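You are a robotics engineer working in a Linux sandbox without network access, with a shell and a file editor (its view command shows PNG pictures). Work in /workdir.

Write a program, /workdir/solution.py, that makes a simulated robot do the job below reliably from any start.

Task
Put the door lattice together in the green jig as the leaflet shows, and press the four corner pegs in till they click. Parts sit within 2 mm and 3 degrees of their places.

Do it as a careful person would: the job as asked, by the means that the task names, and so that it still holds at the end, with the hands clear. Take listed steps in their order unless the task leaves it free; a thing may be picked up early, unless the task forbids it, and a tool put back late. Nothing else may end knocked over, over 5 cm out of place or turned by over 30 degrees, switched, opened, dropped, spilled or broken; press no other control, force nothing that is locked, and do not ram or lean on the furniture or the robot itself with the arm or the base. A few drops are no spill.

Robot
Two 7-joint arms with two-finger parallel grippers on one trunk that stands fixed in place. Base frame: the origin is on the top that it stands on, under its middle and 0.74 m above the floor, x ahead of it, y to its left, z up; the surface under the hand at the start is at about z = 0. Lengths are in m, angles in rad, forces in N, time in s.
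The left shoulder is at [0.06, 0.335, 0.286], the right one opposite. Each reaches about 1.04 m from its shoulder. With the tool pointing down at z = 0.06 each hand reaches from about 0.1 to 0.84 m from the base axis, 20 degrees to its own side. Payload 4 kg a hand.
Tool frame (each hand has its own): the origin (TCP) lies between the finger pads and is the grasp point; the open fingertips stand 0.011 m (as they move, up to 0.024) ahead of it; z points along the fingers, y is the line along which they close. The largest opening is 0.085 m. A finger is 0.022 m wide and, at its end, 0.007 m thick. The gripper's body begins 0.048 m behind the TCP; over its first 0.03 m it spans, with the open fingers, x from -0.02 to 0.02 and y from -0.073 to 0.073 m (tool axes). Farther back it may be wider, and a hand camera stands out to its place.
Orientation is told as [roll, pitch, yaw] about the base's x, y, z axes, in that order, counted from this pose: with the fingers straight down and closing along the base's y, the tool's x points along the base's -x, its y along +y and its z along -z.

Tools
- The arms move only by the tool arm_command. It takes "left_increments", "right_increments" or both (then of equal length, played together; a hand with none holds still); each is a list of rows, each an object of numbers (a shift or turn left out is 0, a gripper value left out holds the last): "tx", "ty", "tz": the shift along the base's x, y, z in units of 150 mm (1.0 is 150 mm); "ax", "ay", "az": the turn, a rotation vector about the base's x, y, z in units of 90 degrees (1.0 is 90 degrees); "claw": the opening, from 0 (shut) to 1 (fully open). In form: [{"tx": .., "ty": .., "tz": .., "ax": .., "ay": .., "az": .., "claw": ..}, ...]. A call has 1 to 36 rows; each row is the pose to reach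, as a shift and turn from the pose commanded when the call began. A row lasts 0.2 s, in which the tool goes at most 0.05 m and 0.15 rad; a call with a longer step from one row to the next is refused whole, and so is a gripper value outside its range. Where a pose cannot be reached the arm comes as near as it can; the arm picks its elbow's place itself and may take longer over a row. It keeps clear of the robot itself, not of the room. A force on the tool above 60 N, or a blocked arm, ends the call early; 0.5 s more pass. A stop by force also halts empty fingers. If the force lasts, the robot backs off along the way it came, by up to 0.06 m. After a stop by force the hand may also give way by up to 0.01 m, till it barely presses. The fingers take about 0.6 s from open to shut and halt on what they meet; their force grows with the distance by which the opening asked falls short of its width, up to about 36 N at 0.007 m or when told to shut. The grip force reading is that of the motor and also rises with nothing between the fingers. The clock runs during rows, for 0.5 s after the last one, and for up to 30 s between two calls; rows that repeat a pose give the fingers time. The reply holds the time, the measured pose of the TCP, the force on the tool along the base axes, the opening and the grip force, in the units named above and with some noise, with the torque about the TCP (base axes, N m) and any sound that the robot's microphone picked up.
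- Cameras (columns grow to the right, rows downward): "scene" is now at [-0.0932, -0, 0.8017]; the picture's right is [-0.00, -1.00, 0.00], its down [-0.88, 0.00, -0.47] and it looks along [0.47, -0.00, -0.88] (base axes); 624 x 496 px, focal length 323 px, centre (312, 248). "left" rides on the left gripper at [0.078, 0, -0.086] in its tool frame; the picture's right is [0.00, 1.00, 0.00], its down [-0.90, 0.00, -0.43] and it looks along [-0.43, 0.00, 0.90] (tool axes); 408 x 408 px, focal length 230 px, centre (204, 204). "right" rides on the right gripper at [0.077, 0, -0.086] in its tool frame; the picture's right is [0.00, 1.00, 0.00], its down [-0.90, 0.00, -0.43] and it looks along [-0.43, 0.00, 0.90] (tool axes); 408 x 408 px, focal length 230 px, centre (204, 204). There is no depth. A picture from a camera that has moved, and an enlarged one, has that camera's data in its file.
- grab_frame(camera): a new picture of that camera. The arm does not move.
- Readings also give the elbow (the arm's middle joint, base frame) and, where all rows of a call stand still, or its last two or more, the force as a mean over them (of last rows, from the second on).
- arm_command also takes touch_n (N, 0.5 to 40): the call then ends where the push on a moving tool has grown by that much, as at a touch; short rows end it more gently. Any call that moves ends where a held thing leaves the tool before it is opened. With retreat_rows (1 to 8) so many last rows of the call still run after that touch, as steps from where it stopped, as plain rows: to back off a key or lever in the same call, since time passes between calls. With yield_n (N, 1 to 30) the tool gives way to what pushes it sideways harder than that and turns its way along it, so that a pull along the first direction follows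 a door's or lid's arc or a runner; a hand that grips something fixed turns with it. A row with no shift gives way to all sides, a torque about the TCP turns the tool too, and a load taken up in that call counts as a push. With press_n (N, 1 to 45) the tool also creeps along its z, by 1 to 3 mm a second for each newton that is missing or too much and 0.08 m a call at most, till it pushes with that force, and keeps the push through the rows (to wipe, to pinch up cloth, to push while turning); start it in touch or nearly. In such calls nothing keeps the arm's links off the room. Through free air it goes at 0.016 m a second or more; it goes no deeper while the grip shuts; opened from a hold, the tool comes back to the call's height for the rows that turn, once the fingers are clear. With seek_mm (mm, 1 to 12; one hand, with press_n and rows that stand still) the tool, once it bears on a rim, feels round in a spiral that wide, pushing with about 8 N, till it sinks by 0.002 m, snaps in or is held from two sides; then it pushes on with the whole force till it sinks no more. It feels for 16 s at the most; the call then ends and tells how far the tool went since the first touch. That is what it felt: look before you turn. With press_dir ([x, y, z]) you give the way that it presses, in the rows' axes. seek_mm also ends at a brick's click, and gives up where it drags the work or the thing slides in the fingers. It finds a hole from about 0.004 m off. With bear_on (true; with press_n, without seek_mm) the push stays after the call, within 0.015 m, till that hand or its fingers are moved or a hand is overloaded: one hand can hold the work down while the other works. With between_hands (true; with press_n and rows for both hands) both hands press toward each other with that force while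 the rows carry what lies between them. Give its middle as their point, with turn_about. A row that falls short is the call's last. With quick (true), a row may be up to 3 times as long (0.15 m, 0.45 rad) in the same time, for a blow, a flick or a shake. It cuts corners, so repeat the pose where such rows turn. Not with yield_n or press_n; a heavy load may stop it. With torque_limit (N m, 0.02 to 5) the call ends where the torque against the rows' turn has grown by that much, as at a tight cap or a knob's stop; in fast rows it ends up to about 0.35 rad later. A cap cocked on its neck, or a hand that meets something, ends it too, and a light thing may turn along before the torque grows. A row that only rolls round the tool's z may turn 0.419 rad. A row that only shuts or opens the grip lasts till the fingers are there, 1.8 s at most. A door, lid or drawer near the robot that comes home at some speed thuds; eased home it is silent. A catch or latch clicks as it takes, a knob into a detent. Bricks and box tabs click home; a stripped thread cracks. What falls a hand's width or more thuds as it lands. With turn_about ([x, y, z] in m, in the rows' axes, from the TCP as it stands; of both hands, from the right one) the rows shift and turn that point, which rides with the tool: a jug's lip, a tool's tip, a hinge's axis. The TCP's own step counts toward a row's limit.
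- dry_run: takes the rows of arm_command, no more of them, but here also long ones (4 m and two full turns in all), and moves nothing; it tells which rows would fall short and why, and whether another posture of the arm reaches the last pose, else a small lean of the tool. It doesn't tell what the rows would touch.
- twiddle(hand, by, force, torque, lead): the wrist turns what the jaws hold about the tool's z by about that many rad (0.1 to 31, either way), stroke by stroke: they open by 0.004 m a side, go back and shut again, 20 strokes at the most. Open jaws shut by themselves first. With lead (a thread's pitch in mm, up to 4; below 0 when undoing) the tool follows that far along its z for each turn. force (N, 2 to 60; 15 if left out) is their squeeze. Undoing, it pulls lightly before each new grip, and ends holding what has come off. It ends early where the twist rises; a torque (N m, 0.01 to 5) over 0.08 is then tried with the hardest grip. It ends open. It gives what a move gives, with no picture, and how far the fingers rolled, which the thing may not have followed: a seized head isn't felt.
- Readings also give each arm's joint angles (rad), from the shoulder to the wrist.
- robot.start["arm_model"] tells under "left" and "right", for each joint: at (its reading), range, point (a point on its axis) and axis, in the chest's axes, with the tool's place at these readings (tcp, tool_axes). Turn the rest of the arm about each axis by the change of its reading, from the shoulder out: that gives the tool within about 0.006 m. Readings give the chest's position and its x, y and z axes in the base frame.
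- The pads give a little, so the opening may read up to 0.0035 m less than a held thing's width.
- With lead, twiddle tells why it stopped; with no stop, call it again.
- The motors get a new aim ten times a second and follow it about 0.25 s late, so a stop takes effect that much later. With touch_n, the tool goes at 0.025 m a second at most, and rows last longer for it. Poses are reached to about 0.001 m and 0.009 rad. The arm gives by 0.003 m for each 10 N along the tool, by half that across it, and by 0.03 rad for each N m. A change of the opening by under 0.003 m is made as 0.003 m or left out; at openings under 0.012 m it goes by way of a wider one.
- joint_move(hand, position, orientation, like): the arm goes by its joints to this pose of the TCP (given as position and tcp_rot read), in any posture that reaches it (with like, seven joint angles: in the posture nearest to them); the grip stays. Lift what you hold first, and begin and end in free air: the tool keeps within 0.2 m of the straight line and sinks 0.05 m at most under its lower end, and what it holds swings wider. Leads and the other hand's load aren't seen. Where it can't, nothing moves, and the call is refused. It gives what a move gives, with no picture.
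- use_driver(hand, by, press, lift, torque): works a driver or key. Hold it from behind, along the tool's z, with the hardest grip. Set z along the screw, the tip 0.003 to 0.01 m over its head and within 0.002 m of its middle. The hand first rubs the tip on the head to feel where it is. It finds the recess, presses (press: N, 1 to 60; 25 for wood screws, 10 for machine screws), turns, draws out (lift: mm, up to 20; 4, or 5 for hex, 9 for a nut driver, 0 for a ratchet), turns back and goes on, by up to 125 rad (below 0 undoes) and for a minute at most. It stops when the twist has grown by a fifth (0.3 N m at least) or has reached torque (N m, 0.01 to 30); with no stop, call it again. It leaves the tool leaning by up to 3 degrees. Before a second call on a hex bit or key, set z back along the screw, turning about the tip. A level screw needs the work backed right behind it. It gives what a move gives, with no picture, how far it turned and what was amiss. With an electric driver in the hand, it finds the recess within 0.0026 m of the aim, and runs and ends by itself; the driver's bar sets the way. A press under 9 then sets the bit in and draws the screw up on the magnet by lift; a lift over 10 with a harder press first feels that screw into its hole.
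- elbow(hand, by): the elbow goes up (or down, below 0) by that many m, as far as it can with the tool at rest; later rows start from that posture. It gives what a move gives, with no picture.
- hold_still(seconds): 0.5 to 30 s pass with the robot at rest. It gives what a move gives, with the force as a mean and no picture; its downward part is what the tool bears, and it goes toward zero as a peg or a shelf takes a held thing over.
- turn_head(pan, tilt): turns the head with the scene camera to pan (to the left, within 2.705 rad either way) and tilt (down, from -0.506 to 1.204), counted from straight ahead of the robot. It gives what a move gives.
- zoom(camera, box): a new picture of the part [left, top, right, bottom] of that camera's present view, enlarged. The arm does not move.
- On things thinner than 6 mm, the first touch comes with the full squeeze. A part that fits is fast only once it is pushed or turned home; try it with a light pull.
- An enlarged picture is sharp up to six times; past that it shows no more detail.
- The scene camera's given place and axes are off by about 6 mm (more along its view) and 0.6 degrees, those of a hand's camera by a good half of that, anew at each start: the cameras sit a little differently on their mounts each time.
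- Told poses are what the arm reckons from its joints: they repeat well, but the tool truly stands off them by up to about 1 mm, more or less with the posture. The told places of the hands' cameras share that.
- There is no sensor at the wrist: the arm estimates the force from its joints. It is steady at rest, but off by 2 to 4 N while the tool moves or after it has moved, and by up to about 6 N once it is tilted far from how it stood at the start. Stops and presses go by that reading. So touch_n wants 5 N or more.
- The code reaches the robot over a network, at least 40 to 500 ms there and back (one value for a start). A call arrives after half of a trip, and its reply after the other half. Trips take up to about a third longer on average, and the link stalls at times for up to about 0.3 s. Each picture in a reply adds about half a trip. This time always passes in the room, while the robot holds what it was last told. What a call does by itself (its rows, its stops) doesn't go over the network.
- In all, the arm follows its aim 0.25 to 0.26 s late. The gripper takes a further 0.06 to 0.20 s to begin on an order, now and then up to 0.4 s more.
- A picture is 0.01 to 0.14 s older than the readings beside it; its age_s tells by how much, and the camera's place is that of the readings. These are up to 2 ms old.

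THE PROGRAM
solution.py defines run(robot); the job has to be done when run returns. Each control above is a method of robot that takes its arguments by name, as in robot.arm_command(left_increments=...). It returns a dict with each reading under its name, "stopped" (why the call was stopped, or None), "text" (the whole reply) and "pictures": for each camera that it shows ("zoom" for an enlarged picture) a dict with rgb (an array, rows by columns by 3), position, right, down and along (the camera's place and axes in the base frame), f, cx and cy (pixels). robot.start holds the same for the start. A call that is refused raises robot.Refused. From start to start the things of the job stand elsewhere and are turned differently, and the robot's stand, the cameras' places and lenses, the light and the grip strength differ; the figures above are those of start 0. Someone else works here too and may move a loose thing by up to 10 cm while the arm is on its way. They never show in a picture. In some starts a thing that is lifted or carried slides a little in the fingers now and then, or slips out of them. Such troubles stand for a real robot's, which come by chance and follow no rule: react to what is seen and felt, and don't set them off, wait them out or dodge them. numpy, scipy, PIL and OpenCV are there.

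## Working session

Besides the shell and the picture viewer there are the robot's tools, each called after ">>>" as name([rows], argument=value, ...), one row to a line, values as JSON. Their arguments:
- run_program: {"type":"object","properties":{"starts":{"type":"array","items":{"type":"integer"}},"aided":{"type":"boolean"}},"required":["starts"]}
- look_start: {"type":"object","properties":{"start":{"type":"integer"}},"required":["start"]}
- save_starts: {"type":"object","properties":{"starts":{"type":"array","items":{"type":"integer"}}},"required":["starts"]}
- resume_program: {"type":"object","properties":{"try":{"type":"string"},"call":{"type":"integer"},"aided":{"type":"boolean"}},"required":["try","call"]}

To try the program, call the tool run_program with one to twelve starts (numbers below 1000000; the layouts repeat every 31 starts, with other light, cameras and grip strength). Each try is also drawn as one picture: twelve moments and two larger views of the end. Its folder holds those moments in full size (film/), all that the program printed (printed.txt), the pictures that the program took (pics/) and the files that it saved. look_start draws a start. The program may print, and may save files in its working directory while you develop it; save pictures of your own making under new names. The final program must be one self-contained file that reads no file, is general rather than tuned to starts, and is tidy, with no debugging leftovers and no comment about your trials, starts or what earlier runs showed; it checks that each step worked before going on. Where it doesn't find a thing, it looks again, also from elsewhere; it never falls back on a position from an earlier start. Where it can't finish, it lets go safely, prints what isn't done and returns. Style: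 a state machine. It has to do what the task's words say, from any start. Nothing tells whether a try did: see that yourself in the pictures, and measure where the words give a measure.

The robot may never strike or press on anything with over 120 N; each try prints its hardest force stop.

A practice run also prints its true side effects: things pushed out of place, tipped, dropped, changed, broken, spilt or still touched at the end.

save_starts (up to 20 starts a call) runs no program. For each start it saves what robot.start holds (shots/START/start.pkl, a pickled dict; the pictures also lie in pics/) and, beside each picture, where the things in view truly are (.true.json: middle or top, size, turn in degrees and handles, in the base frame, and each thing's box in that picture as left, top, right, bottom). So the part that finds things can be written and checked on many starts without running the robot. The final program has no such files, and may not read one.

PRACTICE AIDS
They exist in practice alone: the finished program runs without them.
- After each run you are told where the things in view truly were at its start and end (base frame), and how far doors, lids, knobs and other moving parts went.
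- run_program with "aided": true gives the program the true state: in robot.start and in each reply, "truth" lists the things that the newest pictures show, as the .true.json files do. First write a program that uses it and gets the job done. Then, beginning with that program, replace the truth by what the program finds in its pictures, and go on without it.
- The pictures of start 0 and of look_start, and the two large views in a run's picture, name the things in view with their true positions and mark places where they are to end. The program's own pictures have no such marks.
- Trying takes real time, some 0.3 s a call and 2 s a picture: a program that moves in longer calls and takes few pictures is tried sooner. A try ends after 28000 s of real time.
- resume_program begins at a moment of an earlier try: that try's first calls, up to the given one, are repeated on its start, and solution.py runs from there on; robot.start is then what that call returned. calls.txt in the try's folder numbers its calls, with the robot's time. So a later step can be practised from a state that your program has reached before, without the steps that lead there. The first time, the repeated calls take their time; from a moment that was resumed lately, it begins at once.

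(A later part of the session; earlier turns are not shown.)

```bash
cd /workdir && cat src/g_plan.py src/z_dev.py
```

```text
# ---------------------------------------------------------------- planning

FINGER_HALF = 11 * MM
RELEASE = 5 * MM
PASSING_PLAY = 16 * MM
PEG_START = 8 * MM


@dataclass
class Grasp:
    """A tool pose on a thing, the thing's width between the fingers, and how awkward the grasp is."""
    tool: np.ndarray
    width: float
    cost: float


@dataclass
class Errand:
    """An arm takes a thing with a grasp, for a place in the jig or, with None, for somewhere else."""
    arm: Arm
    thing: Thing
    grasp: Grasp
    opening: float
    cost: float
    place: Thing = None


def pinch(point, yaw, tilt, width, room, aside=0.0):
    """The tool pose that holds a point between the pads, aside of their middle, and reaches room below it."""
    depth = (room - FINGER_HALF * abs(math.sin(tilt)) - aside * math.sin(tilt)) / math.cos(tilt)
    return stance(point, yaw, tilt) @ pose((-aside, 0, depth - tip_reach(width)))


def bar_grasps(bar, up=None):
    """Grasps across a bar, from the face that is up."""
    up = bar.upward if up is None else up
    width, height = (np.ptp(bar.corners @ axis) for axis in (np.cross(up, bar.pose[:3, 0]), up))
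    for axis in (bar.pose[:3, 0], -bar.pose[:3, 0]):
        frame = pose(bar.middle)
        frame[:3, :3] = np.stack([axis, np.cross(up, axis), up], axis=1)
        for offset in np.arange(-96, 97, 6) * MM:
            if abs(offset) < bar.body.high[0] - 0.03:
                for tilt in (0, 15, -15, 30, -25):
                    tool = pinch((-offset, 0, height / 2 - 6 * MM), 0, tilt * DEG, width, min(7 * MM, height - 8 * MM))
                    yield Grasp(frame @ tool, width, (offset / 0.07) ** 2 + abs(tilt) / 30)


def peg_grasps(peg):
    head, axis = carry(peg.pose, (0, 0, PEG_HEAD / 2 * MM)), peg.pose[:3, 2]
    width, room = 2 * PEG_RADIUS * MM, head[2] - peg.corners[:, 2].min() - 0.8 * MM
    if abs(axis[2]) > 0.7:
        for yaw in np.arange(0, 360, 15) * DEG:
            yield Grasp(pinch(head, yaw, -20 * DEG, width, room, 5 * MM), width, 0.0)
        return
    yaw = math.atan2(-axis[1], -axis[0])
    for tilt, cost in ((-20, 0.0), (-15, 0.2), (-25, 0.3), (0, 0.0), (15, 0.3)):
        yield Grasp(pinch(head, yaw, tilt * DEG, width, room), width, cost)
        yield Grasp(pinch(head, yaw + math.pi, tilt * DEG, width, room), width, cost)
    length = (PEG_HEAD + PEG_SHAFT) * MM
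    for side in (1, -1):
        yield Grasp(pinch(peg.spine().mean(axis=0), yaw + side * math.pi / 2, 0, length, room), length, 1.5)


def hand_room(tool, gap, things):
    """The least distance from the hand to the things and, but for the fingers, to the table."""
    points = gripper_points(round(gap / MM))
    placed = carry(tool, points)
    return min(clearance(placed, things), placed[points[:, 2] < -0.04, 2].min())


def best_goal(arm, start, held, gap, goals, things, limit=math.inf):
    """Of the goals for a held thing, the easiest one at which the hand has room to let go: (cost, goal or None)."""
    twist, tools = arm.posture(start)[3], [(goal @ inverse(held.pose), goal) for goal in goals]
    options = [(arm.effort(tool) + 0.05 * abs(arm.posture(tool)[3] - twist), tool, goal) for tool, goal in tools if tool[2, 2] < -0.2]
    for cost, tool, goal in sorted(options, key=lambda option: option[0]):
        if cost < limit and hand_room(tool, gap + RELEASE, things) > (0.3 if held.kind == "peg" else 1.5) * MM:
            return cost, goal
    return math.inf, None


def best_errand(bench, arms, thing, goals, place=None, limit=math.inf):
    """The easiest way, cheaper than the limit, to bring a loose thing to one of the goals, or None."""
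    others, best = [other for other in bench.everything if other is not thing], None
    above_plate = thing.corners[:, 2].min() > (PLATE_TOP - 1.5) * MM
    round_it = [other for other in others if not (above_plate and other.kind == "plate")]
    for grasp in sorted((peg_grasps if thing.kind == "peg" else bar_grasps)(thing), key=lambda grasp: grasp.cost):
        for arm in arms:
            cost = grasp.cost + (arm.effort(grasp.tool) if grasp.cost < limit else 0)
            if cost >= limit:
                continue
            if place and thing.kind in BARS and not arm.sees(grasp.tool, thing.spine(4 * MM, 2), grasp.width).any():
                continue
            for play, need, extra in ((6, 2.5, 0), (4, 1.5, 0.3), (2.5, 1, 0.8), (2, -0.5, 3)):
                opening = grasp.width + 2 * play * MM
                if cost + extra < limit and hand_room(grasp.tool, opening, round_it) > need * MM:
                    held = thing.seen_from(inverse(grasp.tool))
                    more, goal = best_goal(arm, grasp.tool, held, grasp.width, goals, others, limit - cost - extra)
                    if goal is not None:
                        limit = cost + extra + more
                        best = Errand(arm, thing, grasp, opening, limit, place)
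                    break
    return best


def goals_in_jig(place):
    """The poses, in the jig, at which a part may be let go of for a place."""
    if place.kind == "peg":
        start = shifted(place.pose, UP * (PEG_SHAFT * MM - PEG_START))
        return [start @ flat(0, 0, 0, yaw) for yaw in np.arange(0, 360, 10) * DEG]
    return [place.pose @ flat(0, 0, 0, yaw) for yaw in (0, math.pi)]


def right_way_up(thing, place):
    return thing.kind == "peg" or thing.pose[2, 2] * place.pose[2, 2] > 0.7


def errand_into(bench, arms, thing, places, limit=math.inf):
    """The easiest way to put a loose thing straight into one of the places, or None."""
    best = None
    for place in places:
        if thing.kind == place.kind and right_way_up(thing, place):
            goals = [bench.jig @ goal for goal in goals_in_jig(place)]
            best = best_errand(bench, arms, thing, goals, place, best.cost if best else limit) or best
    return best


def goals_on_table(bench, thing):
    """Free poses on the table, on both sides of the jig, for a thing that keeps its side up."""
    lying = resting("peg", 0, 0, 0, (0, math.pi / 2, 0)) if thing.kind == "peg" else laid_flat(thing)
    lying = flat(0, 0, 0, -heading(lying.pose)) @ shifted(lying.pose, -lying.middle * [1, 1, 0])
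    others, goals = [other for other in bench.everything if other is not thing], []
    spots = [(x, y) for x in np.arange(0.19, 0.52, 0.03) for y in np.arange(-0.56, 0.57, 0.02)]
    for room in (0.05, 0.035, 0.025):
        for side, yaw in itertools.product((1, -1), np.arange(0, 360, 45) * DEG):
            home = bench.jig[:2, 3] + [0.03, side * 0.22]
            poses = (flat(*spot, 0, yaw) @ lying for spot in sorted(spots, key=lambda spot: math.dist(spot, home))[:220])
            goals += itertools.islice((T for T in poses if clearance(Thing(thing.kind, T).spine(), others, 0.06) > room), 1)
        if len(goals) >= 8:
            break
    return goals


def handy_goals(bench, arms, thing, places):
    """Those free poses on the table from which a thing can easily go on into one of the places."""
    rest = copy.copy(bench)
    rest.loose = [other for other in bench.loose if other is not thing]
    return [goal for goal in goals_on_table(bench, thing) if errand_into(rest, arms, Thing(thing.kind, goal), places, 2.0)]


def facing(arm):
    """The direction, half up and half to an arm's side, from which its hand comes when a bar is passed over."""
    return unit(np.array([0, arm.side, 1.0]))


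def goals_to_pass(bench, giver, bar, place):
    """Poses in the air at which a bar shows the other hand a face that is nearer to the one that belongs up."""
    level = laid_flat(bar)
    roll = math.atan2(level.pose[2, 1], level.pose[2, 2])
    height = max(thing.corners[:, 2].max() for thing in bench.built + bench.loose) + 0.06
    goals = []
    for x, side, yaw in itertools.product((0.41, 0.38), (1, -1), (0, math.pi)):
        goal = pose((x, bench.jig[1, 3] + side * 0.23, height), (-giver.side * 45 * DEG, 0, 0)) @ flat(0, 0, 0, yaw) @ pose(turn=(roll, 0, 0))
        nearer = place.pose[2, 2] * goal[:3, 2] @ facing(giver.rig.other(giver)) > -0.5
        if nearer and clearance(Thing(bar.kind, goal).spine(), bench.walls) > 0.018:
            goals.append(goal)
    return goals


def grasp_to_take_over(taker, bar, giver_tool, walls):
    """The easiest grasp on a bar that the other hand holds out, or None."""
    up = max((sign * axis for axis in bar.pose[:3, 1:3].T for sign in (1, -1)), key=lambda axis: axis @ facing(taker))
    things = walls + [Thing("hand", giver_tool)]
    grasps = [(grasp.cost + taker.strain(grasp.tool), grasp) for grasp in bar_grasps(bar, up)]
    return next((grasp for cost, grasp in sorted(grasps, key=lambda pair: pair[0])
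                 if cost < math.inf and hand_room(grasp.tool, grasp.width + PASSING_PLAY, things) > 0.012), None)


def route(arm, goal, bench):
    """Poses that take the hand and what it holds up, over the work and down to the goal, clear of the walls."""
    shape = gripper_points(round(arm.gap / MM))
    shape = np.vstack([shape[::3]] + ([arm.held.corners, arm.held.spine()] if arm.held else []))
    floor = max(thing.corners[:, 2].max() for thing in bench.built + bench.loose) + 0.02
    start, walls = arm.tool, bench.walls + arm.rig.other(arm).outfit
    need = min(0.015, *(clearance(carry(T, shape), walls) - 3 * MM for T in (start, goal)))

    def raised(T, extra):
        return shifted(T, UP * max(0.0, floor + extra - carry(T, shape)[:, 2].min()))

    def at(spot, T):
        return shifted(T, [*(spot[:2] - T[:2, 3]), 0])

    hubs = [bench.jig[:3, 3] + [0, arm.side * y, 0] for y in (0.0, -0.1, 0.15)]
    ways = [[], [at(goal[:3, 3], start)], [at(start[:3, 3], goal)]] + [[at(hub, start), at(hub, goal)] for hub in hubs]
    ways += [[stance(hub + UP * 0.1, angles_of(T)[0]) for T in (start, goal)] for hub in hubs[:1]]
    for extra in (0, 0.04, 0.12):
        for vias in ways:
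            keys = [raised(T, extra) for T in (start, *vias, goal)]
            poses = [T for a, b in zip(keys, keys[1:]) for T in arm.swing(a, b, 0.035)]
            points = np.vstack([carry(T, shape) for T in poses])
            easy = [arm.strain(T) < math.inf for T in poses]
            if easy[-1] and easy == sorted(easy) and points[:, 2].min() > floor - 0.012 and clearance(points, walls) > need:
                up = straight(start, keys[0], 0.025) if keys[0][2, 3] > start[2, 3] + MM else []
                down = straight(keys[-1], goal, 0.025) if keys[-1][2, 3] > goal[2, 3] + MM else []
                return up + poses + down + [goal]
    return None


def vantages(arm, points, offsets, yaw, walls):
    """Tool poses, best first, from which the camera sees the points, standing about one of the offsets from them."""
    middle, options = np.mean(points, axis=0), []
    for turn in (0, 30, -30, 60, -60, 90, -90, 135, -135, 180):
        back = -flat(0, 0, 0, yaw + turn * DEG)[:3, 0]
        for tilt in (10, 25, -10):
            tool = stance((0, 0, 0), yaw + turn * DEG, tilt * DEG)
            for far in (1.0, 1.3):
                for offset in offsets:
                    eye = middle + far * (offset + back * offset[2] * math.tan((17 - tilt) * DEG))
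                    T = shifted(tool, eye - tool[:3, :3] @ arm.mount[:3, 3])
                    options.append((arm.strain(T) + abs(turn) / 60 + abs(tilt - 10) / 60 + 2 * (far - 1), T))
    for cost, tool in sorted(options, key=lambda option: option[0]):
        if cost < math.inf and arm.sees(tool, points, FULL_GAP).all() and hand_room(tool, FULL_GAP, walls) > 0.015:
            yield tool


import pickle, os
np.set_printoptions(precision=2, suppress=True, linewidth=200)
_LOG = None
def log(*a):
    global _LOG
    if _LOG is None: _LOG = open('log.txt', 'w')
    print(*a, file=_LOG, flush=True)
def show(view, things, name): pass
def desc(t):
    z = t.pose[2, 2]; st = 'U' if z > .7 else 'D' if z < -.7 else 'S'
    return f"{t.kind}{st}({t.middle[0]*1000:.0f},{t.middle[1]*1000:.0f},{t.middle[2]*1000:.0f} q{t.quality:.2f})"
class dev_wrap:
    def __init__(self, robot):
        self._r = robot; self.start = robot.start; self.Refused = robot.Refused; self._n = 0
        self._f = open('replies.pkl', 'wb'); self._put('start', {}, dict(robot.start))
    def _put(self, name, kw, rep):
        rep = dict(rep)
        if rep.get('pictures'): rep['pictures'] = {k: {a: b for a, b in p.items() if a != 'rgb'} for k, p in rep['pictures'].items()}
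        pickle.dump((name, kw, rep), self._f); self._f.flush()
    def __getattr__(self, name):
        def call(**kw):
            self._n += 1
            rep = getattr(self._r, name)(**kw); self._put(name, kw, rep)
            if name in ('grab_frame', 'zoom'): log('   pic', self._n, name)
            elif rep.get('stopped') or 'sound' in rep.get('text', '') or 'heard' in rep.get('text', ''): log('   call', self._n, name, '|', rep.get('stopped'), '|', [l for l in rep['text'].split('\n') if not l.startswith(('left_', 'right_', 'chest', 'head', 't:'))])
            return rep
        return call
RESUME = None
def save_state(job):
    b = job.bench; allp = [p for s in b.steps for p in s]
    pickle.dump(dict(jig=b.jig, walls=[(t.kind, t.pose) for t in b.walls], loose=[(t.kind, t.pose) for t in b.loose], filled=[allp.index(p) for p in b.filled],
        cams=[(c.correction, c.table_colour) for c in (job.rig.camera, job.rig.arms[0].camera, job.rig.arms[1].camera)], readings={k: v for k, v in job.rig.readings.items() if k != 'pictures'}),
        open('state%d.pkl' % job.rig.robot._n, 'wb'))
    log('   saved', job.rig.robot._n)
def load_state(job):
    if not RESUME: return None
    d = pickle.load(open(RESUME, 'rb')); b = job.bench = Bench(d['jig'], [Thing(*t) for t in d['walls']])
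    allp = [p for s in b.steps for p in s]; b.filled = [allp[i] for i in d['filled']]; b.loose = [Thing(*t) for t in d['loose']]
    for c, v in zip((job.rig.camera, job.rig.arms[0].camera, job.rig.arms[1].camera), d['cams']): c.correction, c.table_colour = v
    job.rig.call('hold_still', seconds=0.5)
    return job.survey
DROP_RATE = 0.4
DROP_KINDS = ('rail', 'dark', 'stile', 'pale', 'peg')
_drops = dict(rng=None, n=0)
def dev_drop(job, arm, poses):
    if not (DROP_RATE and arm.held and poses and len(poses) > 8 and arm.held.kind in DROP_KINDS): return
    if _drops['rng'] is None: _drops['rng'] = np.random.default_rng(int(job.rig.robot.start['left_position'][0] * 1e4) + int(job.rig.robot.start['right_position'][2] * 1e4))
    rng = _drops['rng']; u, v = rng.random(2)
    if u > DROP_RATE / (1 + job.tries // 3): return
    k = int(3 + v * (min(len(poses), 30) - 4)); base = arm.tool; rows = []
    for i, T in enumerate(poses[:k + 2]):
        turn = turn_of(T @ inverse(base))
        if np.linalg.norm(turn) > 2.9: break
        rows.append(dict(zip(("tx", "ty", "tz", "ax", "ay", "az"), map(float, [*(T[:3, 3] - base[:3, 3]) / 0.15, *turn / (math.pi / 2)]))))
    rows[-3]['claw'] = float((arm.gap + 0.004 + 0.008 * rng.random()) / FULL_GAP)
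    job.rig.call('arm_command', **{f'{arm.name}_increments': rows}); log('   DEVDROP', arm.held.kind, arm.load[0].middle * 1000)
    arm.grip(0); raise Trouble('dev drop kept')
```

```bash
cd /workdir && cat src/d_detect.py
```

```text
# ---------------------------------------------------------------- finding things

AREA_LOW, AREA_HIGH, CELL = np.array([-0.06, -0.70]), np.array([0.66, 0.70]), 1.5 * MM
FAMILIES = {"red": ("rail", "stile", "dark"), "pale": ("pale",)}


def jig_things(at):
    return [Thing("plate", at), Thing("cradles", at)]


def learn_table_colour(views):
    """Take a camera's colour balance from the commonest colour on the table."""
    colours = []
    for view in views:
        uv = view.grid(6)
        spots = view.on_level(uv, 0).reshape(-1, 3)
        keep = (spots[:, 0] > 0.1) & (spots[:, 0] < 0.55) & (np.abs(spots[:, 1]) < 0.6) & ~view.hidden(spots)
        colours.append(view.sample(cv2.blur(view.rgb, (3, 3)), uv).reshape(-1, 3)[keep])
    colours, guess = np.vstack(colours), Camera().table_colour
    for width in (0.12, 0.08, 0.05, 0.05):
        red, yellow, _ = tones(colours, guess)
        near = (np.abs(red) < 0.7 * width) & (np.abs(yellow) < width)
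        if near.sum() > 50:
            guess = np.median(colours[near], axis=0)
    views[0].camera.table_colour = guess


class Mosaic:
    """The table from above, put together from views: for each cell the view that sees it best."""

    def __init__(self, views, level, known):
        self.views = views
        edge = np.vstack([v.on_level(v.size * np.array([[0, 0], [0, 1], [1, 0], [1, 1.0]]), level) for v in views])
        low, high = np.maximum(edge.min(axis=0)[:2], AREA_LOW), np.minimum(edge.max(axis=0)[:2], AREA_HIGH)
        x, y = np.meshgrid(*(np.arange(a, max(b, a + 2 * CELL), CELL) for a, b in zip(low, high)), indexing="ij")
        self.low, self.points = low, np.dstack([x, y, np.full_like(x, level)])
        self.source, sharpest = np.full(x.shape, -1), np.zeros(x.shape)
        for index, view in enumerate(views):
            seen = view.shows(view.project(self.points), 1)
            coarse = self.points[::2, ::2]
            free = seen[::2, ::2].copy()
            free[free] = ~view.hidden(coarse[free], known)
            seen &= np.repeat(np.repeat(free, 2, axis=0), 2, axis=1)[:x.shape[0], :x.shape[1]]
            sharpness = seen * view.f / np.linalg.norm(self.points - view.eye[:3, 3], axis=2) ** 2
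            self.source[sharpness > sharpest] = index
            sharpest = np.maximum(sharpness, sharpest)

    def paint(self, image_of):
        out = np.zeros(self.source.shape, np.float32)
        for index, view in enumerate(self.views):
            mine = self.source == index
            out[mine] = view.sample(image_of(view), view.project(self.points))[mine]
        return out

    def votes(self, colour):
        """1 where a material is seen, -1 where another is, 0 where nothing can be seen."""
        return (2 * self.paint(lambda view: view.evidence(colour)) - 1) * (self.source >= 0)

    def read(self, image, spots):
        return ndimage.map_coordinates(image, np.moveaxis((spots[..., :2] - self.low) / CELL, -1, 0), order=1)

    def covered(self, thing, margin=2):
        """The cells in which a thing is seen."""
        out, into = np.zeros(self.source.shape, bool), inverse(thing.pose)
        near = np.linalg.norm(self.points - thing.middle, axis=2) < np.linalg.norm(thing.body.high) + 0.04
        for index, view in enumerate(self.views):
            mine = near & (self.source == index)
            out[mine] = np.isfinite(thing.body.strike(carry(into, view.eye[:3, 3]), carry(into, self.points[mine])))
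        return ndimage.binary_dilation(out, iterations=margin)

    def views_of(self, spots):
        cells = np.clip(np.round((spots[:, :2] - self.low) / CELL).astype(int), 0, np.array(self.source.shape) - 1)
        return [self.views[i] for i in np.unique(self.source[cells[:, 0], cells[:, 1]]) if i >= 0]


def blobs(mask, least_area):
    labels, count = ndimage.label(mask)
    sizes = np.bincount(labels.ravel(), minlength=count + 1)
    return [labels == k for k in np.argsort(-sizes) if k and sizes[k] * CELL ** 2 >= least_area]


def oblong(points):
    """Middle, yaw of the long side, and the two side lengths of the least rectangle round the points."""
    middle, sides, angle = cv2.minAreaRect((points[:, :2] / MM).astype(np.float32))
    return np.array(middle) * MM, angle * DEG + (math.pi / 2) * (sides[1] > sides[0]), max(sides) * MM, min(sides) * MM


def find_jig(views):
    """The jig's pose, with its x toward the robot's left, or None."""
    mosaic = Mosaic(views, PLATE_TOP * MM, [])
    for blob in blobs(ndimage.binary_opening(mosaic.votes("green") > 0, iterations=3), 0.02):
        middle, yaw, length, width = oblong(mosaic.points[blob])
        if abs(length - 0.316) < 0.03 and abs(width - 0.244) < 0.03:
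            return flat(*middle, 0, math.pi / 2 + wrap(yaw - math.pi / 2, math.pi))
    return None


def find_leaflet(views, jig):
    """The leaflet, placed by its lower edge, or None."""
    mosaic = Mosaic(views, 0.0, jig_things(jig))
    white = (mosaic.paint(lambda v: v.tones[..., 2]) > 0.3) & (mosaic.paint(lambda v: v.tones[..., 1]) < -0.03)
    for blob in blobs(ndimage.binary_closing(white, iterations=2) & (mosaic.points[..., 0] > jig[0, 3]), 0.008):
        columns = np.flatnonzero(blob.any(axis=0))
        front = mosaic.points[blob.argmax(axis=0)[columns], columns]
        inner = front[len(front) // 4:-len(front) // 4]
        slope, offset = np.polyfit(inner[:, 1], inner[:, 0], 1)
        edge = front[np.abs(front[:, 0] - slope * front[:, 1] - offset) < 0.008]
        if len(edge) and np.ptp(edge[:, 1]) > 0.3:
            y = (edge[:, 1].min() + edge[:, 1].max()) / 2
            return Thing("leaflet", flat(slope * y + offset, y, 0, -math.atan(slope)))
    return None


def resting(kind, x, y, yaw, turn=(0, 0, 0), floor=0.0):
    """A thing that is turned like this and lies on a level floor."""
    T = flat(x, y, 0, yaw) @ pose(turn=turn)
    return Thing(kind, shifted(T, UP * (floor - carry(T, SHAPES[kind].corners)[:, 2].min())))


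def on_the_level(shift, turn):
    """The spread and the reach for a fit in which a thing can only slide and spin."""
    return [shift, shift, 0, 0, 0, turn], 1.5 * shift


def follow(thing, views, others):
    """Fit a thing that is thought to lie about where it was last seen."""
    return refine(thing, views, others, *on_the_level(4 * MM, (15 if thing.kind == "peg" else 2) * DEG))


def unexplained(candidates, views, others):
    """For each candidate, the share of the colours' variance round them that its faces do not account for."""
    left, total = np.zeros(len(candidates)), 1e-9
    for view in views:
        mask = np.zeros(view.size[::-1], np.uint8)
        for thing in candidates:
            cv2.fillConvexPoly(mask, cv2.convexHull(np.clip(view.project(thing.corners), -5000, 5000).astype(np.int32)), 1)
        rows, columns = np.nonzero(cv2.dilate(mask, np.ones((5, 5), np.uint8)))
        pick = slice(None, None, 1 + len(rows) // 6000)
        rows, columns = rows[pick], columns[pick]
        spots = view.on_level(np.stack([columns, rows], axis=1) + 0.5, candidates[0].middle[2])
        free = ~view.hidden(spots, others)
        if free.sum() < 20:
            continue
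        spots, eye = spots[free], view.eye[:3, 3]
        colours = view.tones[rows[free], columns[free]] * [3, 2, 1]
        total += colours.var(axis=0).sum() * len(colours)
        for index, thing in enumerate(candidates):
            into = inverse(thing.pose)
            hit = thing.body.strike(carry(into, eye), carry(into, spots))
            level = (eye + np.minimum(hit, 9)[:, None] * (spots - eye)) @ thing.upward
            face = np.isfinite(hit) * (1 + (level > (thing.corners @ thing.upward).max() - 0.8 * MM))
            left[index] += sum(colours[face == k].var(axis=0).sum() * (face == k).sum() for k in np.unique(face))
    return left / total


def likeliest(guesses, views, others, spread, reach):
    """The guess that accounts best for the views once it is fitted, or None if none does."""
    fits = [refine(thing, views, others, spread, reach)[0] for thing in guesses]
    fits = [thing for thing in fits if thing.quality > (0.6 if thing.kind == "peg" else 0.55)]
    if not fits:
        return None
    marks = unexplained(fits, views, others) - 0.4 * np.array([thing.quality for thing in fits])
    log('   likeliest', *['%s %.2f' % (desc(t), m) for m, t in sorted(zip(marks, fits), key=lambda p: p[0])[:4]]) if spread[2] else 0  #DEV
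    return fits[int(np.argmin(marks))]


def bar_guesses(colour, centre, along, votes_at):
    """Bars on a line, with each face up, whose lengths suit the votes for their colour along it."""
    steps = np.arange(-0.36, 0.36, 2 * MM)
    line, across = centre + steps[:, None] * along, unit(np.cross(UP, along))
    profile = np.mean([votes_at(line + k * MM * across) for k in (-3, 0, 3)], axis=0)
    guesses = []
    for kind in FAMILIES[colour]:
        half = SHAPES[kind].high[0]
        score = np.convolve(profile, np.ones(int(half / MM)), "same") * 2 * MM - 9 * (np.abs(steps) > half)
        T = pose(line[int(np.median(np.flatnonzero(score > score.max() - 3 * MM)))])
        T[:3, :3] = np.stack([along, across, np.cross(along, across)], axis=1)
        guesses += [(score.max(), Thing(kind, T @ pose(turn=(roll * DEG, 0, 0)))) for roll in (0, 180, 90, -90)]
    top = max(score for score, _ in guesses)
    return [thing for score, thing in guesses if score > max(0.05, top - 0.04)]


def peg_guesses(head, floor):
    """Pegs with their heads about at a spot, lying any way round or standing on their heads."""
    return [resting("peg", *(head[:2] - 5 * MM * flat(0, 0, 0, yaw)[:2, 0]), yaw, (0, math.pi / 2, 0), floor)
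            for yaw in np.arange(8) * 45 * DEG] + [resting("peg", *head[:2], 0, (math.pi, 0, 0), floor)]


def laid_flat(thing, floor=0.0):
    """The thing as it would lie on a level floor, with the same side up."""
    T = moved(thing.pose, [0, 0, 0, *unit(np.cross(thing.upward, UP)) * math.acos(min(1.0, thing.upward[2]))])
    return Thing(thing.kind, shifted(T, UP * (floor - carry(T, thing.body.corners)[:, 2].min())), thing.quality)


def best_line(points):
    """A point on the narrow strip that holds most of the points, and the strip's yaw."""
    best = (-1, None, None)
    for yaw in np.arange(0, 180, 1.5) * DEG:
        across = points[:, :2] @ [-math.sin(yaw), math.cos(yaw)]
        counts = ndimage.gaussian_filter1d(np.bincount(((across - across.min()) / MM).astype(int)).astype(float), 5,
                                           mode="constant")
        if counts.max() > best[0]:
            best = (counts.max(), np.abs(across - across.min() - (counts.argmax() + 0.5) * MM) < 0.009, yaw)
    return points[best[1]].mean(axis=0), best[2]


def find_bars(mosaic, colour, others):
    """The bars of one family of colours that lie flat on the table."""
    votes, found = mosaic.votes(colour), []
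    untried = ndimage.binary_opening(ndimage.binary_closing(votes > 0, iterations=2), iterations=2)
    for _ in range(16):
        patches = blobs(untried, 600 * MM ** 2)
        if not patches:
            break
        centre, yaw = best_line(mosaic.points[patches[0]])
        along, across = flat(0, 0, 0, yaw)[:3, :2].T
        guesses = map(laid_flat, bar_guesses(colour, centre, along, lambda line: mosaic.read(votes, line)))
        strip = patches[0] & (np.abs((mosaic.points - centre) @ across) < 0.012)
        bar = likeliest(guesses, mosaic.views_of(mosaic.points[strip]), others + found, *on_the_level(7 * MM, 2.5 * DEG))
        if bar:
            found.append(bar)
            strip = mosaic.covered(bar)
            votes[strip] = 0
        untried &= ~strip
    return found


def find_block(mosaic, others):
    brown = (mosaic.votes("brown") > 0) & (mosaic.paint(lambda v: v.tones[..., 2]) < 0.2)
    for blob in blobs(ndimage.binary_opening(brown, iterations=8), 0.003):
        middle, yaw, _, _ = oblong(mosaic.points[blob])
        block, _ = refine(resting("block", *middle, yaw), mosaic.views_of(mosaic.points[blob]), others, *on_the_level(0.01, 4 * DEG))
        if block.quality > 0.5:
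            return [block]
    return []


def find_pegs(mosaic, others):
    """The pegs on the table."""
    mask, found = mosaic.votes("pale") > 0, []
    for thing in others:
        if thing.body.colour in ("pale", "brown"):
            mask &= ~mosaic.covered(thing, 1)
    for blob in blobs(ndimage.binary_opening(ndimage.binary_closing(mask)), 70 * MM ** 2)[:14]:
        depth = ndimage.distance_transform_edt(blob)
        if depth.max() * CELL < 3.5 * MM or blob.sum() * CELL ** 2 > 900 * MM ** 2:
            continue
        head, views = mosaic.points[depth > 0.8 * depth.max()].mean(axis=0), mosaic.views_of(mosaic.points[blob])
        if peg := likeliest(peg_guesses(head, 0.0), views, others + found, *on_the_level(4 * MM, 25 * DEG)):
            found.append(peg)
    return found


def find_loose(views, known):
    """Everything loose that the views show on the table."""
    mosaic = Mosaic(views, HEIGHT / 2 * MM, known)
    found = find_block(mosaic, known)
    for colour in ("red", "pale"):
        found += find_bars(Mosaic(views, HEIGHT / 2 * MM, known + found), colour, known + found)
    return found + find_pegs(mosaic, known + found)


def novelty(view, colour, known):
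    """A picture of where a colour is seen that no known thing accounts for."""
    rows, columns = np.nonzero(view.evidence(colour) > 0.5)
    alike = [thing for thing in known if thing.body.colour in (colour, "brown", None) or thing.kind in FAMILIES[colour]]
    mask = np.zeros(view.size[::-1], bool)
    mask[rows, columns] = ~view.hidden(view.on_level(np.stack([columns, rows], axis=1) + 0.5, -5 * MM), alike)
    return ndimage.binary_opening(mask).astype(np.float32)


def look_up(view, image, points):
    """The picture's values at points in space; 0 outside of it."""
    uv = view.project(points)
    columns, rows = np.clip(uv, 0, view.size - 1).astype(int).T
    return image[rows, columns] * view.shows(uv)


def consent(views, colour, points, known):
    """From -1 to 1: how far the views that can see each point agree that it has a colour."""
    seen = np.array([view.shows(view.project(points)) & ~view.hidden(points, known) for view in views])
    votes = np.array([2 * look_up(view, view.evidence(colour), points) - 1 for view in views])
    return (votes * seen).sum(axis=0) / np.maximum(seen.sum(axis=0), 2)


def fullest_rod(points):
    """The points that lie in the one straight rod, about as thick as a bar, that holds the most of them."""
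    pairs = points[np.random.default_rng(0).integers(len(points), size=(200, 2))]
    rods = [np.linalg.norm(np.cross(points - a, unit(b - a)), axis=1) < 0.014
            for a, b in pairs if np.linalg.norm(b - a) > 0.06 and abs(unit(b - a)[2]) < 0.4]
    return max(rods, key=np.sum, default=np.zeros(len(points), bool))


def find_astray(views, spot, known):
    """The parts round a spot that are not known, however and on whatever they lie, from views from several sides."""
    step, found = 3 * MM, []
    axes = [np.arange(at - 0.25, at + 0.25, step) for at in spot[:2]] + [np.arange(step, 0.07, step)]
    grid = np.stack(np.meshgrid(*axes, indexing="ij"), axis=-1)
    grid_points = grid.reshape(-1, 3)

    def filled(colour):
        mask = sum(look_up(view, novelty(view, colour, known + found), grid_points) for view in views) >= 2
        mask &= ((grid_points[:, :2] > AREA_LOW) & (grid_points[:, :2] < AREA_HIGH)).all(axis=1)
        mask[mask] = consent(views, colour, grid_points[mask], known + found) > 0.45
        return mask.reshape(grid.shape[:3])

    def accept(thing):
        if thing:
            found.append(thing if thing.aloft else laid_flat(thing))

    for colour in FAMILIES:
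        points = grid[filled(colour)]
        for _ in range(3):
            rod = fullest_rod(points) if len(points) else []
            log('   rod', colour, len(points), np.sum(rod))  #DEV
            if np.sum(rod) < 100:
                break
            centre = points[rod].mean(axis=0)
            along = np.linalg.svd(points[rod] - centre, full_matrices=False)[2][0]
            guesses = bar_guesses(colour, centre, along, lambda line: consent(views, colour, line, known + found))
            accept(likeliest(guesses, views, known + found, [6 * MM, 4 * MM, 6 * MM, 0.2, 0.05, 0.03], 9 * MM))
            points = points[np.linalg.norm(np.cross(points - centre, along), axis=1) > 0.018]
    labels, _ = ndimage.label(filled("pale"))
    sizes = np.bincount(labels.ravel())
    for label in [k for k in np.argsort(-sizes) if k and 15 < sizes[k] < 600][:6]:
        head = grid[labels == label].mean(axis=0)
        log('   lump', sizes[label], head * 1000)  #DEV
        guesses = peg_guesses(head, max(0.0, head[2] - PEG_RADIUS * MM))
        accept(likeliest(guesses, views, known + found, [4 * MM, 4 * MM, 5 * MM, 0.1, 0.1, 0.4], 7 * MM))
    return found


def calibrate(views, jig, others=(), hold_jig=False):
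    """Correct the mounting of the views' camera from the jig. Returns the jig's pose and the fit."""
    camera = views[0].camera
    before = camera.correction
    spread = [5 * MM] * 3 + [0.01] * 3 + ([FIXED] * 4 if hold_jig else [0.02, 0.02, 0.5 * MM, 0.05])

    def jig_at(values):
        return moved(jig, [*values[6:9], 0, 0, values[9]])

    def placer(view):
        return lambda values: inverse(view.told @ before @ pose(values[:3], values[3:6])) @ jig_at(values)

    plate, posts = jig_things(jig)
    sights = [Sight(view, plate.body, placer(view), [posts, *others]) for view in views]
    sights += [Sight(view, posts.body, placer(view), list(others)) for view in views]
    result = fit(sights, spread, np.array([20, 12, 6, 3, 1.5, 1]) * MM)
    camera.correction = before @ pose(result.values[:3], result.values[3:6])
    return jig_at(result.values), result
```

```bash
cd /workdir && cat src/c_vision.py; cat replay.py sheet.py lib.py
```

```text
# ---------------------------------------------------------------- pictures

def ramp(value, zero, one):
    return np.clip((value - zero) / (one - zero), 0, 1)


def tones(rgb, table_colour):
    """Redness, yellowness and brightness of colours, as logarithms counted from the table's colour."""
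    r, g, b = np.moveaxis(np.log(np.maximum(rgb, 0) + 4) - np.log(table_colour + 4), -1, 0)
    yellow = (r + g) / 2 - b
    return r - g - 0.38 * yellow, yellow, (r + g + b) / 3


def likeness(colour, red, yellow):
    """From 0 to 1: how well a hue suits a material."""
    if colour == "green":
        return ramp(red, -0.07, -0.14)
    if colour == "pale":
        return ramp(yellow, 0.02, 0.08) * ramp(red, 0.09, 0.04) * ramp(red, -0.12, -0.06)
    if colour == "brown":
        return ramp(yellow, 0.06, 0.14) * ramp(red, 0.13, 0.09)
    return ramp(red, 0.05, 0.11) * ramp(yellow, -0.17, -0.1)


@dataclass
class Camera:
    """What has been learnt about one camera."""
    correction: np.ndarray = field(default_factory=lambda: np.eye(4))
    table_colour: np.ndarray = field(default_factory=lambda: np.array([80.0, 74.0, 62.0]))


class View:
    """One picture. blockers are the robot's own (body, pose) pairs that may hide things in it."""

    def __init__(self, picture, camera, blockers=()):
        self.camera, self.blockers = camera, list(blockers)
        self.f, self.centre = picture["f"], np.array([picture["cx"], picture["cy"]])
        self.rgb = cv2.GaussianBlur(picture["rgb"].astype(np.float32), (0, 0), 0.7)
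        self.size = np.array(self.rgb.shape[1::-1])
        self.told = pose(picture["position"])
        u, _, v = np.linalg.svd(np.stack([picture["right"], picture["down"], picture["along"]], axis=1))
        self.told[:3, :3] = u @ v

    @property
    def eye(self):
        return self.told @ self.camera.correction

    def pixels(self, in_camera):
        return self.centre + self.f * in_camera[..., :2] / np.maximum(in_camera[..., 2:], 1e-3)

    def project(self, points):
        return self.pixels(carry(inverse(self.eye), points))

    def shows(self, uv, margin=3):
        return ((uv > margin) & (uv < self.size - margin)).all(axis=-1)

    def on_level(self, uv, z):
        """Where the rays through these pixels meet a height."""
        eye = self.eye
        rays = np.concatenate([(uv - self.centre) / self.f, np.ones_like(uv[..., :1])], axis=-1) @ eye[:3, :3].T
        return eye[:3, 3] + rays * (z - eye[2, 3]) / np.minimum(rays[..., 2:], -1e-3)

    def sample(self, image, uv):
        uv = (uv - 0.5).astype(np.float32)
        return cv2.remap(image, uv[..., 0], uv[..., 1], cv2.INTER_LINEAR, borderMode=cv2.BORDER_REPLICATE)

    def hidden(self, points, things=()):
        """Which points lie behind the robot or behind one of the things."""
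        out, eye = np.zeros(len(points), bool), self.eye[:3, 3]
        limit = 1 - 1.5 * MM / np.linalg.norm(points - eye, axis=1)
        for body, at in self.blockers + [(thing.body, thing.pose) for thing in things]:
            into = inverse(at)
            out |= body.strike(carry(into, eye), carry(into, points)) < limit
        return out

    def grid(self, step):
        return np.stack(np.meshgrid(*(np.arange(step / 2, n, step) for n in self.size)), axis=-1)

    @cached_property
    def tones(self):
        """Redness, yellowness, and brightness against the table round about."""
        red, yellow, light = tones(cv2.GaussianBlur(self.rgb, (0, 0), 0.8), self.camera.table_colour)
        table = ((np.abs(red) < 0.04) & (np.abs(yellow) < 0.05)).astype(np.float32)
        small = tuple(int(n) for n in self.size // 8)
        weight, total = (cv2.GaussianBlur(cv2.resize(a.astype(np.float32), small, interpolation=cv2.INTER_AREA), (0, 0), 6)
                         for a in (table, table * light))
        around = cv2.resize(total / (weight + 0.01), tuple(int(n) for n in self.size))
        return np.dstack([red, yellow, light - around]).astype(np.float32)

    def evidence(self, colour):
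        """A picture of how much each pixel looks like a material."""
        red, yellow, light = np.moveaxis(self.tones, -1, 0)
        out = likeness(colour, red, yellow)
        if colour == "pale":
            out = out * ramp(yellow / 0.12 + light / 0.35, 0.6, 1.2)
        return out.astype(np.float32)


# ---------------------------------------------------------------- fitting shapes to outlines

FIXED = 1e-6
CONTRAST = np.array([[1 / 3, 1 / 3, 1 / 3], [2, -2, 0], [1, 1, -2]], np.float32)


class Outline:
    """Points on a body's visible outline in a view, and how like its edge the picture is across each of them."""

    def __init__(self, view, body, in_camera, others, reach):
        self.view = view
        eye = inverse(in_camera)[:3, 3]
        a, b, outward, rim = body.contour(eye)
        length, distance = np.linalg.norm(b - a, axis=1), np.linalg.norm((a + b) / 2 - eye, axis=1)
        pitch = np.where(length > 0.1, 9.0, 4.0) * distance / view.f
        counts = np.minimum(np.round(length / pitch + 0.15), 80).astype(int)
        edge = np.repeat(np.arange(len(a)), counts)
        share = (np.arange(len(edge)) - np.repeat(np.cumsum(counts) - counts, counts) + 0.5) / counts[edge]
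        points = a[edge] + share[:, None] * (b - a)[edge]
        normals = unit(np.cross(a - eye, b - eye))
        normals = (normals * np.sign((normals * outward).sum(axis=1))[:, None])[edge]
        keep = view.shows(view.pixels(carry(in_camera, points)), 4)
        points, normals, rim = points[keep], normals[keep], rim[edge][keep]

        pixel = np.linalg.norm(points - eye, axis=1)[:, None] / view.f
        close, clear = body.strike(eye, points + 2e-5 * normals), body.strike(eye, points + 2 * pixel * normals)
        keep = np.where(rim, close > 0.995, np.isinf(close) & np.isinf(clear))
        keep &= ~view.hidden(carry(view.eye @ in_camera, points), others)
        self.points, self.rim = points[keep], rim[keep]
        self.uv = view.pixels(carry(in_camera, self.points))
        self.normals = unit((normals[keep] @ in_camera[:3, :3].T)[:, :2])
        self.pixel = pixel[keep, 0]
        if len(self.points):
            self.scan(body.colour, max(2.0, reach / np.median(self.pixel)))

    def scan(self, colour, reach):
        steps = int(2 * min(reach, 60))
        offsets = np.arange(-steps - 5, steps + 6) / 2
        along = self.normals[:, ::-1] * [1, -1]
        line = self.uv[:, None] + offsets[None, :, None] * self.normals[:, None]
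        rgb = sum(self.view.sample(self.view.rgb, line + k * along[:, None]) for k in (-1.5, 0, 1.5)) / 3
        slope = np.linalg.norm((rgb[:, 7:-3] - rgb[:, 3:-7]) @ CONTRAST.T, axis=2)
        red, yellow, light = tones(rgb, self.view.camera.table_colour)
        like = likeness(colour, red, yellow)
        inside, outside = like[:, :-10], like[:, 10:]
        gate = np.where(self.rim[:, None], ramp(light[:, :-10] - light[:, 10:], 0.05, 0.25), 1 - 0.7 * outside)
        self.offsets, self.slope = offsets[5:-5], slope
        self.response = inside * gate * slope / (slope + 0.12 * rgb[:, 5:-5].mean(axis=2) + 2)

    def misfit(self, in_camera):
        """How many pixels each point has moved outward, with the body at another pose."""
        return ((self.view.pixels(carry(in_camera, self.points)) - self.uv) * self.normals).sum(axis=1)

    def edges(self, expected, spread):
        """For each point the offset of the best edge near the expected offset, and its strength."""
        low, mid, high = self.slope[:, :-2], self.slope[:, 1:-1], self.slope[:, 2:]
        peaks = np.where((mid >= low) & (mid > high), self.response[:, 1:-1], 0)
        nearness = np.exp(-0.5 * ((self.offsets[1:-1] - expected[:, None]) / spread[:, None]) ** 2)
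        at = np.arange(len(peaks)), (peaks * nearness).argmax(axis=1)
        fine = 0.25 * (low[at] - high[at]) / np.minimum(low[at] - 2 * mid[at] + high[at], -1e-6)
        return self.offsets[1:-1][at[1]] + np.clip(fine, -0.5, 0.5), peaks[at]


@dataclass
class Sight:
    """A body in a view; place gives its pose in the camera's frame from the unknowns of a fit."""
    view: View
    body: Body
    place: object
    others: list = field(default_factory=list)


@dataclass
class Fit:
    """A fit's unknowns, their uncertainty, the share of outline points that lie on edges, and their number."""
    values: np.ndarray
    doubt: np.ndarray
    support: float
    count: int


def fit(sights, spread, reaches, search=None):
    """Find the unknowns (0 give or take spread) that lay the bodies' outlines on the pictures' edges.

    Each round looks as far for edges as its reach. With search, the unknowns are first tried over that range.
    """
    spread = np.array(spread, float)
    values, nudges = np.zeros(len(spread)), np.diag(spread * 0.01)
    for turn, reach in enumerate(reaches):
        outlines, slopes = [], []
        for sight in sights:
            outline = Outline(sight.view, sight.body, sight.place(values), sight.others, reach)
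            if len(outline.points):
                outlines.append(outline)
                slopes.append(np.stack([outline.misfit(sight.place(values + n)) for n in nudges], axis=1) / 0.01)
        if sum(len(o.points) for o in outlines) < 8:
            return Fit(values, spread, 0.0, 0)
        step, window = np.zeros(len(spread)), reach
        if turn == 0 and search is not None:
            step, window = best_trial(outlines, slopes, np.array(search) / spread, reach / 6), reach / 6
        found = [o.edges(J @ step, np.maximum(window / o.pixel, 1.0)) for o, J in zip(outlines, slopes)]
        offsets, strength = (np.concatenate(a) for a in zip(*found))
        J, pixel = np.vstack(slopes), np.concatenate([o.pixel for o in outlines])
        trust = ramp(strength, 0.1, 0.5)
        for scale in np.geomspace(1, 0.2, 8):
            error = J @ step - offsets
            weight = trust / (1 + (error / np.maximum(scale * window / pixel, 0.6)) ** 2) ** 2
            normal = J.T @ (J * weight[:, None]) + np.eye(len(spread))
            step = np.linalg.solve(normal, J.T @ (weight * offsets) - values / spread)
        values = values + step * spread
    on_edge = (np.abs(J @ step - offsets) < np.maximum(0.7 * MM / pixel, 1.2)) & (strength > 0.12)
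    return Fit(values, np.sqrt(np.diag(np.linalg.inv(normal))) * spread, on_edge.mean(), len(on_edge))


def best_trial(outlines, slopes, limits, blur):
    """The best of many evenly scattered values of the unknowns."""
    roots = np.sqrt([2, 3, 5, 7, 11, 13, 17, 19, 23, 29])[:len(limits)]
    trials = (2 * ((np.arange(2500)[:, None] * roots + 0.5) % 1) - 1) * limits
    score = 0
    for outline, J in zip(outlines, slopes):
        width = 2 * int(blur / np.median(outline.pixel)) + 1
        response = ndimage.gaussian_filter1d(ndimage.maximum_filter1d(outline.response, width, axis=1), width / 2, axis=1)
        response = np.pad(response, ((0, 0), (1, 1)))
        rows = np.arange(0, len(J), 1 + len(J) // 300)
        columns = np.clip(np.round(2 * (trials @ J[rows].T - outline.offsets[0])) + 1, 0, response.shape[1] - 1)
        score = score + response[rows, columns.astype(int)].mean(axis=1) * len(J)
    return trials[np.argmax(score)]


def moved(T, values):
    """A pose shifted by the first three values and turned by the last three, in the base's axes."""
    out = pose(turn=values[3:]) @ T
    out[:3, 3] = T[:3, 3] + values[:3]
    return out


def refine(thing, views, others, spread, reach):
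    """The thing at the pose that suits the views best, and the fit.

    spread tells how far it may be shifted and turned, along and about level axes whose x is its heading.
    """
    axes, spread = flat(0, 0, 0, heading(thing.pose))[:3, :3], np.maximum(spread, FIXED)

    def at(values):
        return moved(thing.pose, (values.reshape(2, 3) @ axes.T).ravel())

    def placer(view):
        into = inverse(view.eye)
        return lambda values: into @ at(values)

    sights = [Sight(view, thing.body, placer(view), others) for view in views]
    result = fit(sights, spread, (reach, 2 * MM, MM), spread * [1, 1, 1, 0, 1, 1])
    return Thing(thing.kind, at(result.values), result.support), result
"""Replay a recorded run offline: python3 replay.py runs/NNN_startS [from_call to_call] ; draws overlays to pics/ov"""
import sys,os,glob,pickle,time,json,shutil,numpy as np,cv2
from PIL import Image
from rp import replies
d=os.path.abspath(sys.argv[1]); lo=int(sys.argv[2]) if len(sys.argv)>2 else 10**9; hi=int(sys.argv[3]) if len(sys.argv)>3 else 10**9
src=sys.argv[4] if len(sys.argv)>4 else d+'/solution.py'
R=replies(d); F=sorted(glob.glob(d+'/pics/*.png')); st={f.split('_')[-1][:-4]:f for f in F if os.path.basename(f).startswith('000_')}
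F=[f for f in F if not os.path.basename(f).startswith('000_')]; meta=[json.load(open(f[:-4]+'.json')) for f in F]
k=0
for i,(n,kw,rep) in enumerate(R):
    for cam,p in (rep.get('pictures') or {}).items():
        if i==0: p['rgb']=np.array(Image.open(st[cam]).convert('RGB')) if cam in st else np.zeros((408,408,3),np.uint8)
        else:
            while k<len(F) and not(np.allclose(meta[k]['position'],p['position'],atol=1e-6) and abs(meta[k]['cx']-p['cx'])<1e-3 and abs(meta[k]['cy']-p['cy'])<1e-3): k+=1
            p['file']=F[k]; k+=1
class Done(BaseException): pass
class Fake:
    class Refused(Exception): pass
    start=R[0][2]; n=0
    def __getattr__(s,name):
        def call(**kw):
            Fake.n+=1
            if Fake.n>=len(R) or Fake.n>hi: raise Done
            if R[Fake.n][0]!=name: print('diverged at',Fake.n,name,R[Fake.n][0]); raise Done
            rep=R[Fake.n][2]
            for p in (rep.get('pictures') or {}).values(): p['rgb']=np.array(Image.open(p['file']).convert('RGB'))
            return rep
        return call
shutil.rmtree('/workdir/pics/ov',ignore_errors=True); os.makedirs('/workdir/pics/ov'); os.makedirs('/tmp/rp',exist_ok=True); os.chdir('/tmp/rp')
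import types; mod=types.ModuleType('sol'); sys.modules['sol']=mod; G=mod.__dict__; exec(compile(open(src).read(),src,'exec'),G)
COL=dict(rail=(255,0,0),stile=(255,160,0),dark=(255,0,255),pale=(0,255,255),peg=(0,255,0),block=(80,80,255)); cnt=[0]
def show(v,things,name):
    if Fake.n<lo: return
    S=1.5; im=(255*np.clip(v.rgb*1.5/255,0,1)**0.85).astype(np.uint8); im=cv2.resize(im,None,fx=S,fy=S,interpolation=cv2.INTER_CUBIC)
    for t in things:
        if t.body.colour is None: continue
        o=G['Outline'](v,t.body,G['inverse'](v.eye)@t.pose,[u for u in things if u is not t],0.001)
        for u in o.uv: cv2.circle(im,(int((u[0]*S-.5)*16),int((u[1]*S-.5)*16)),14,COL.get(t.kind,(255,255,255)),-1,cv2.LINE_AA,4)
    cv2.putText(im,f'{Fake.n} {name}',(5,15),0,0.5,(255,255,0)); cnt[0]+=1
    Image.fromarray(im).save(f'/workdir/pics/ov/{cnt[0]:03d}_{Fake.n}_{name}.png')
G['show']=show
t0=time.time()
try:
    if os.environ.get('PROF'):
        import cProfile,pstats; pr=cProfile.Profile(); pr.enable()
    G['run'](Fake())
except Done: pass
if os.environ.get('PROF'): pr.disable(); pstats.Stats(pr).sort_stats('cumtime').print_stats(30)
print('replayed',Fake.n,'cpu %.0f'%(time.time()-t0))
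fs=sorted(glob.glob('/workdir/pics/ov/*.png'))[:9]
if fs:
    ims=[np.array(Image.open(f)) for f in fs]; h=max(i.shape[0] for i in ims); w=max(i.shape[1] for i in ims); c=min(3,len(ims))
    W=np.zeros((h*((len(ims)+c-1)//c),w*c,3),np.uint8)
    for k,i in enumerate(ims): W[(k//c)*h:(k//c)*h+i.shape[0],(k%c)*w:(k%c)*w+i.shape[1]]=i
    Image.fromarray(W).save('/workdir/pics/a.png')
import sys,glob,numpy as np
from PIL import Image
def sheet(fs,out='/workdir/pics/a.png',c=3,size=None):
    ims=[Image.open(f).convert('RGB') for f in fs]
    if size: ims=[i.resize((size,int(size*i.height/i.width))) for i in ims]
    ims=[np.array(i) for i in ims]; h=max(i.shape[0] for i in ims); w=max(i.shape[1] for i in ims); c=min(c,len(ims))
    W=np.zeros((h*((len(ims)+c-1)//c),w*c,3),np.uint8)
    for k,i in enumerate(ims): W[(k//c)*h:(k//c)*h+i.shape[0],(k%c)*w:(k%c)*w+i.shape[1]]=i
    Image.fromarray(W).save(out)
if __name__=='__main__':
    al=sorted(glob.glob('/workdir/pics/ov/*.png'))
    sheet([al[int(k)-1] for k in sys.argv[1:]])
import sys,os,types,glob,pickle,numpy as np
from PIL import Image
def load_sol(path='/workdir/solution.py'):
    mod=types.ModuleType('sol'); sys.modules['sol']=mod; os.makedirs('/tmp/rp',exist_ok=True)
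    exec(compile(open(path).read(),path,'exec'),mod.__dict__); return mod
def fake_rig(S,d='/workdir/runs/010_start1'):
    from rp import replies
    st=replies(d)[0][2]
    for p in st['pictures'].values(): p['rgb']=np.zeros((408,408,3),np.uint8)
    class R: start=st
    return S.Rig(R())
def state(S,f):
    d=pickle.load(open(f,'rb')); b=S.Bench(d['jig'],[S.Thing(*t) for t in d['walls']])
    allp=[p for s in b.steps for p in s]; b.filled=[allp[i] for i in d['filled']]; b.loose=[S.Thing(*t) for t in d['loose']]
    return b,d
```

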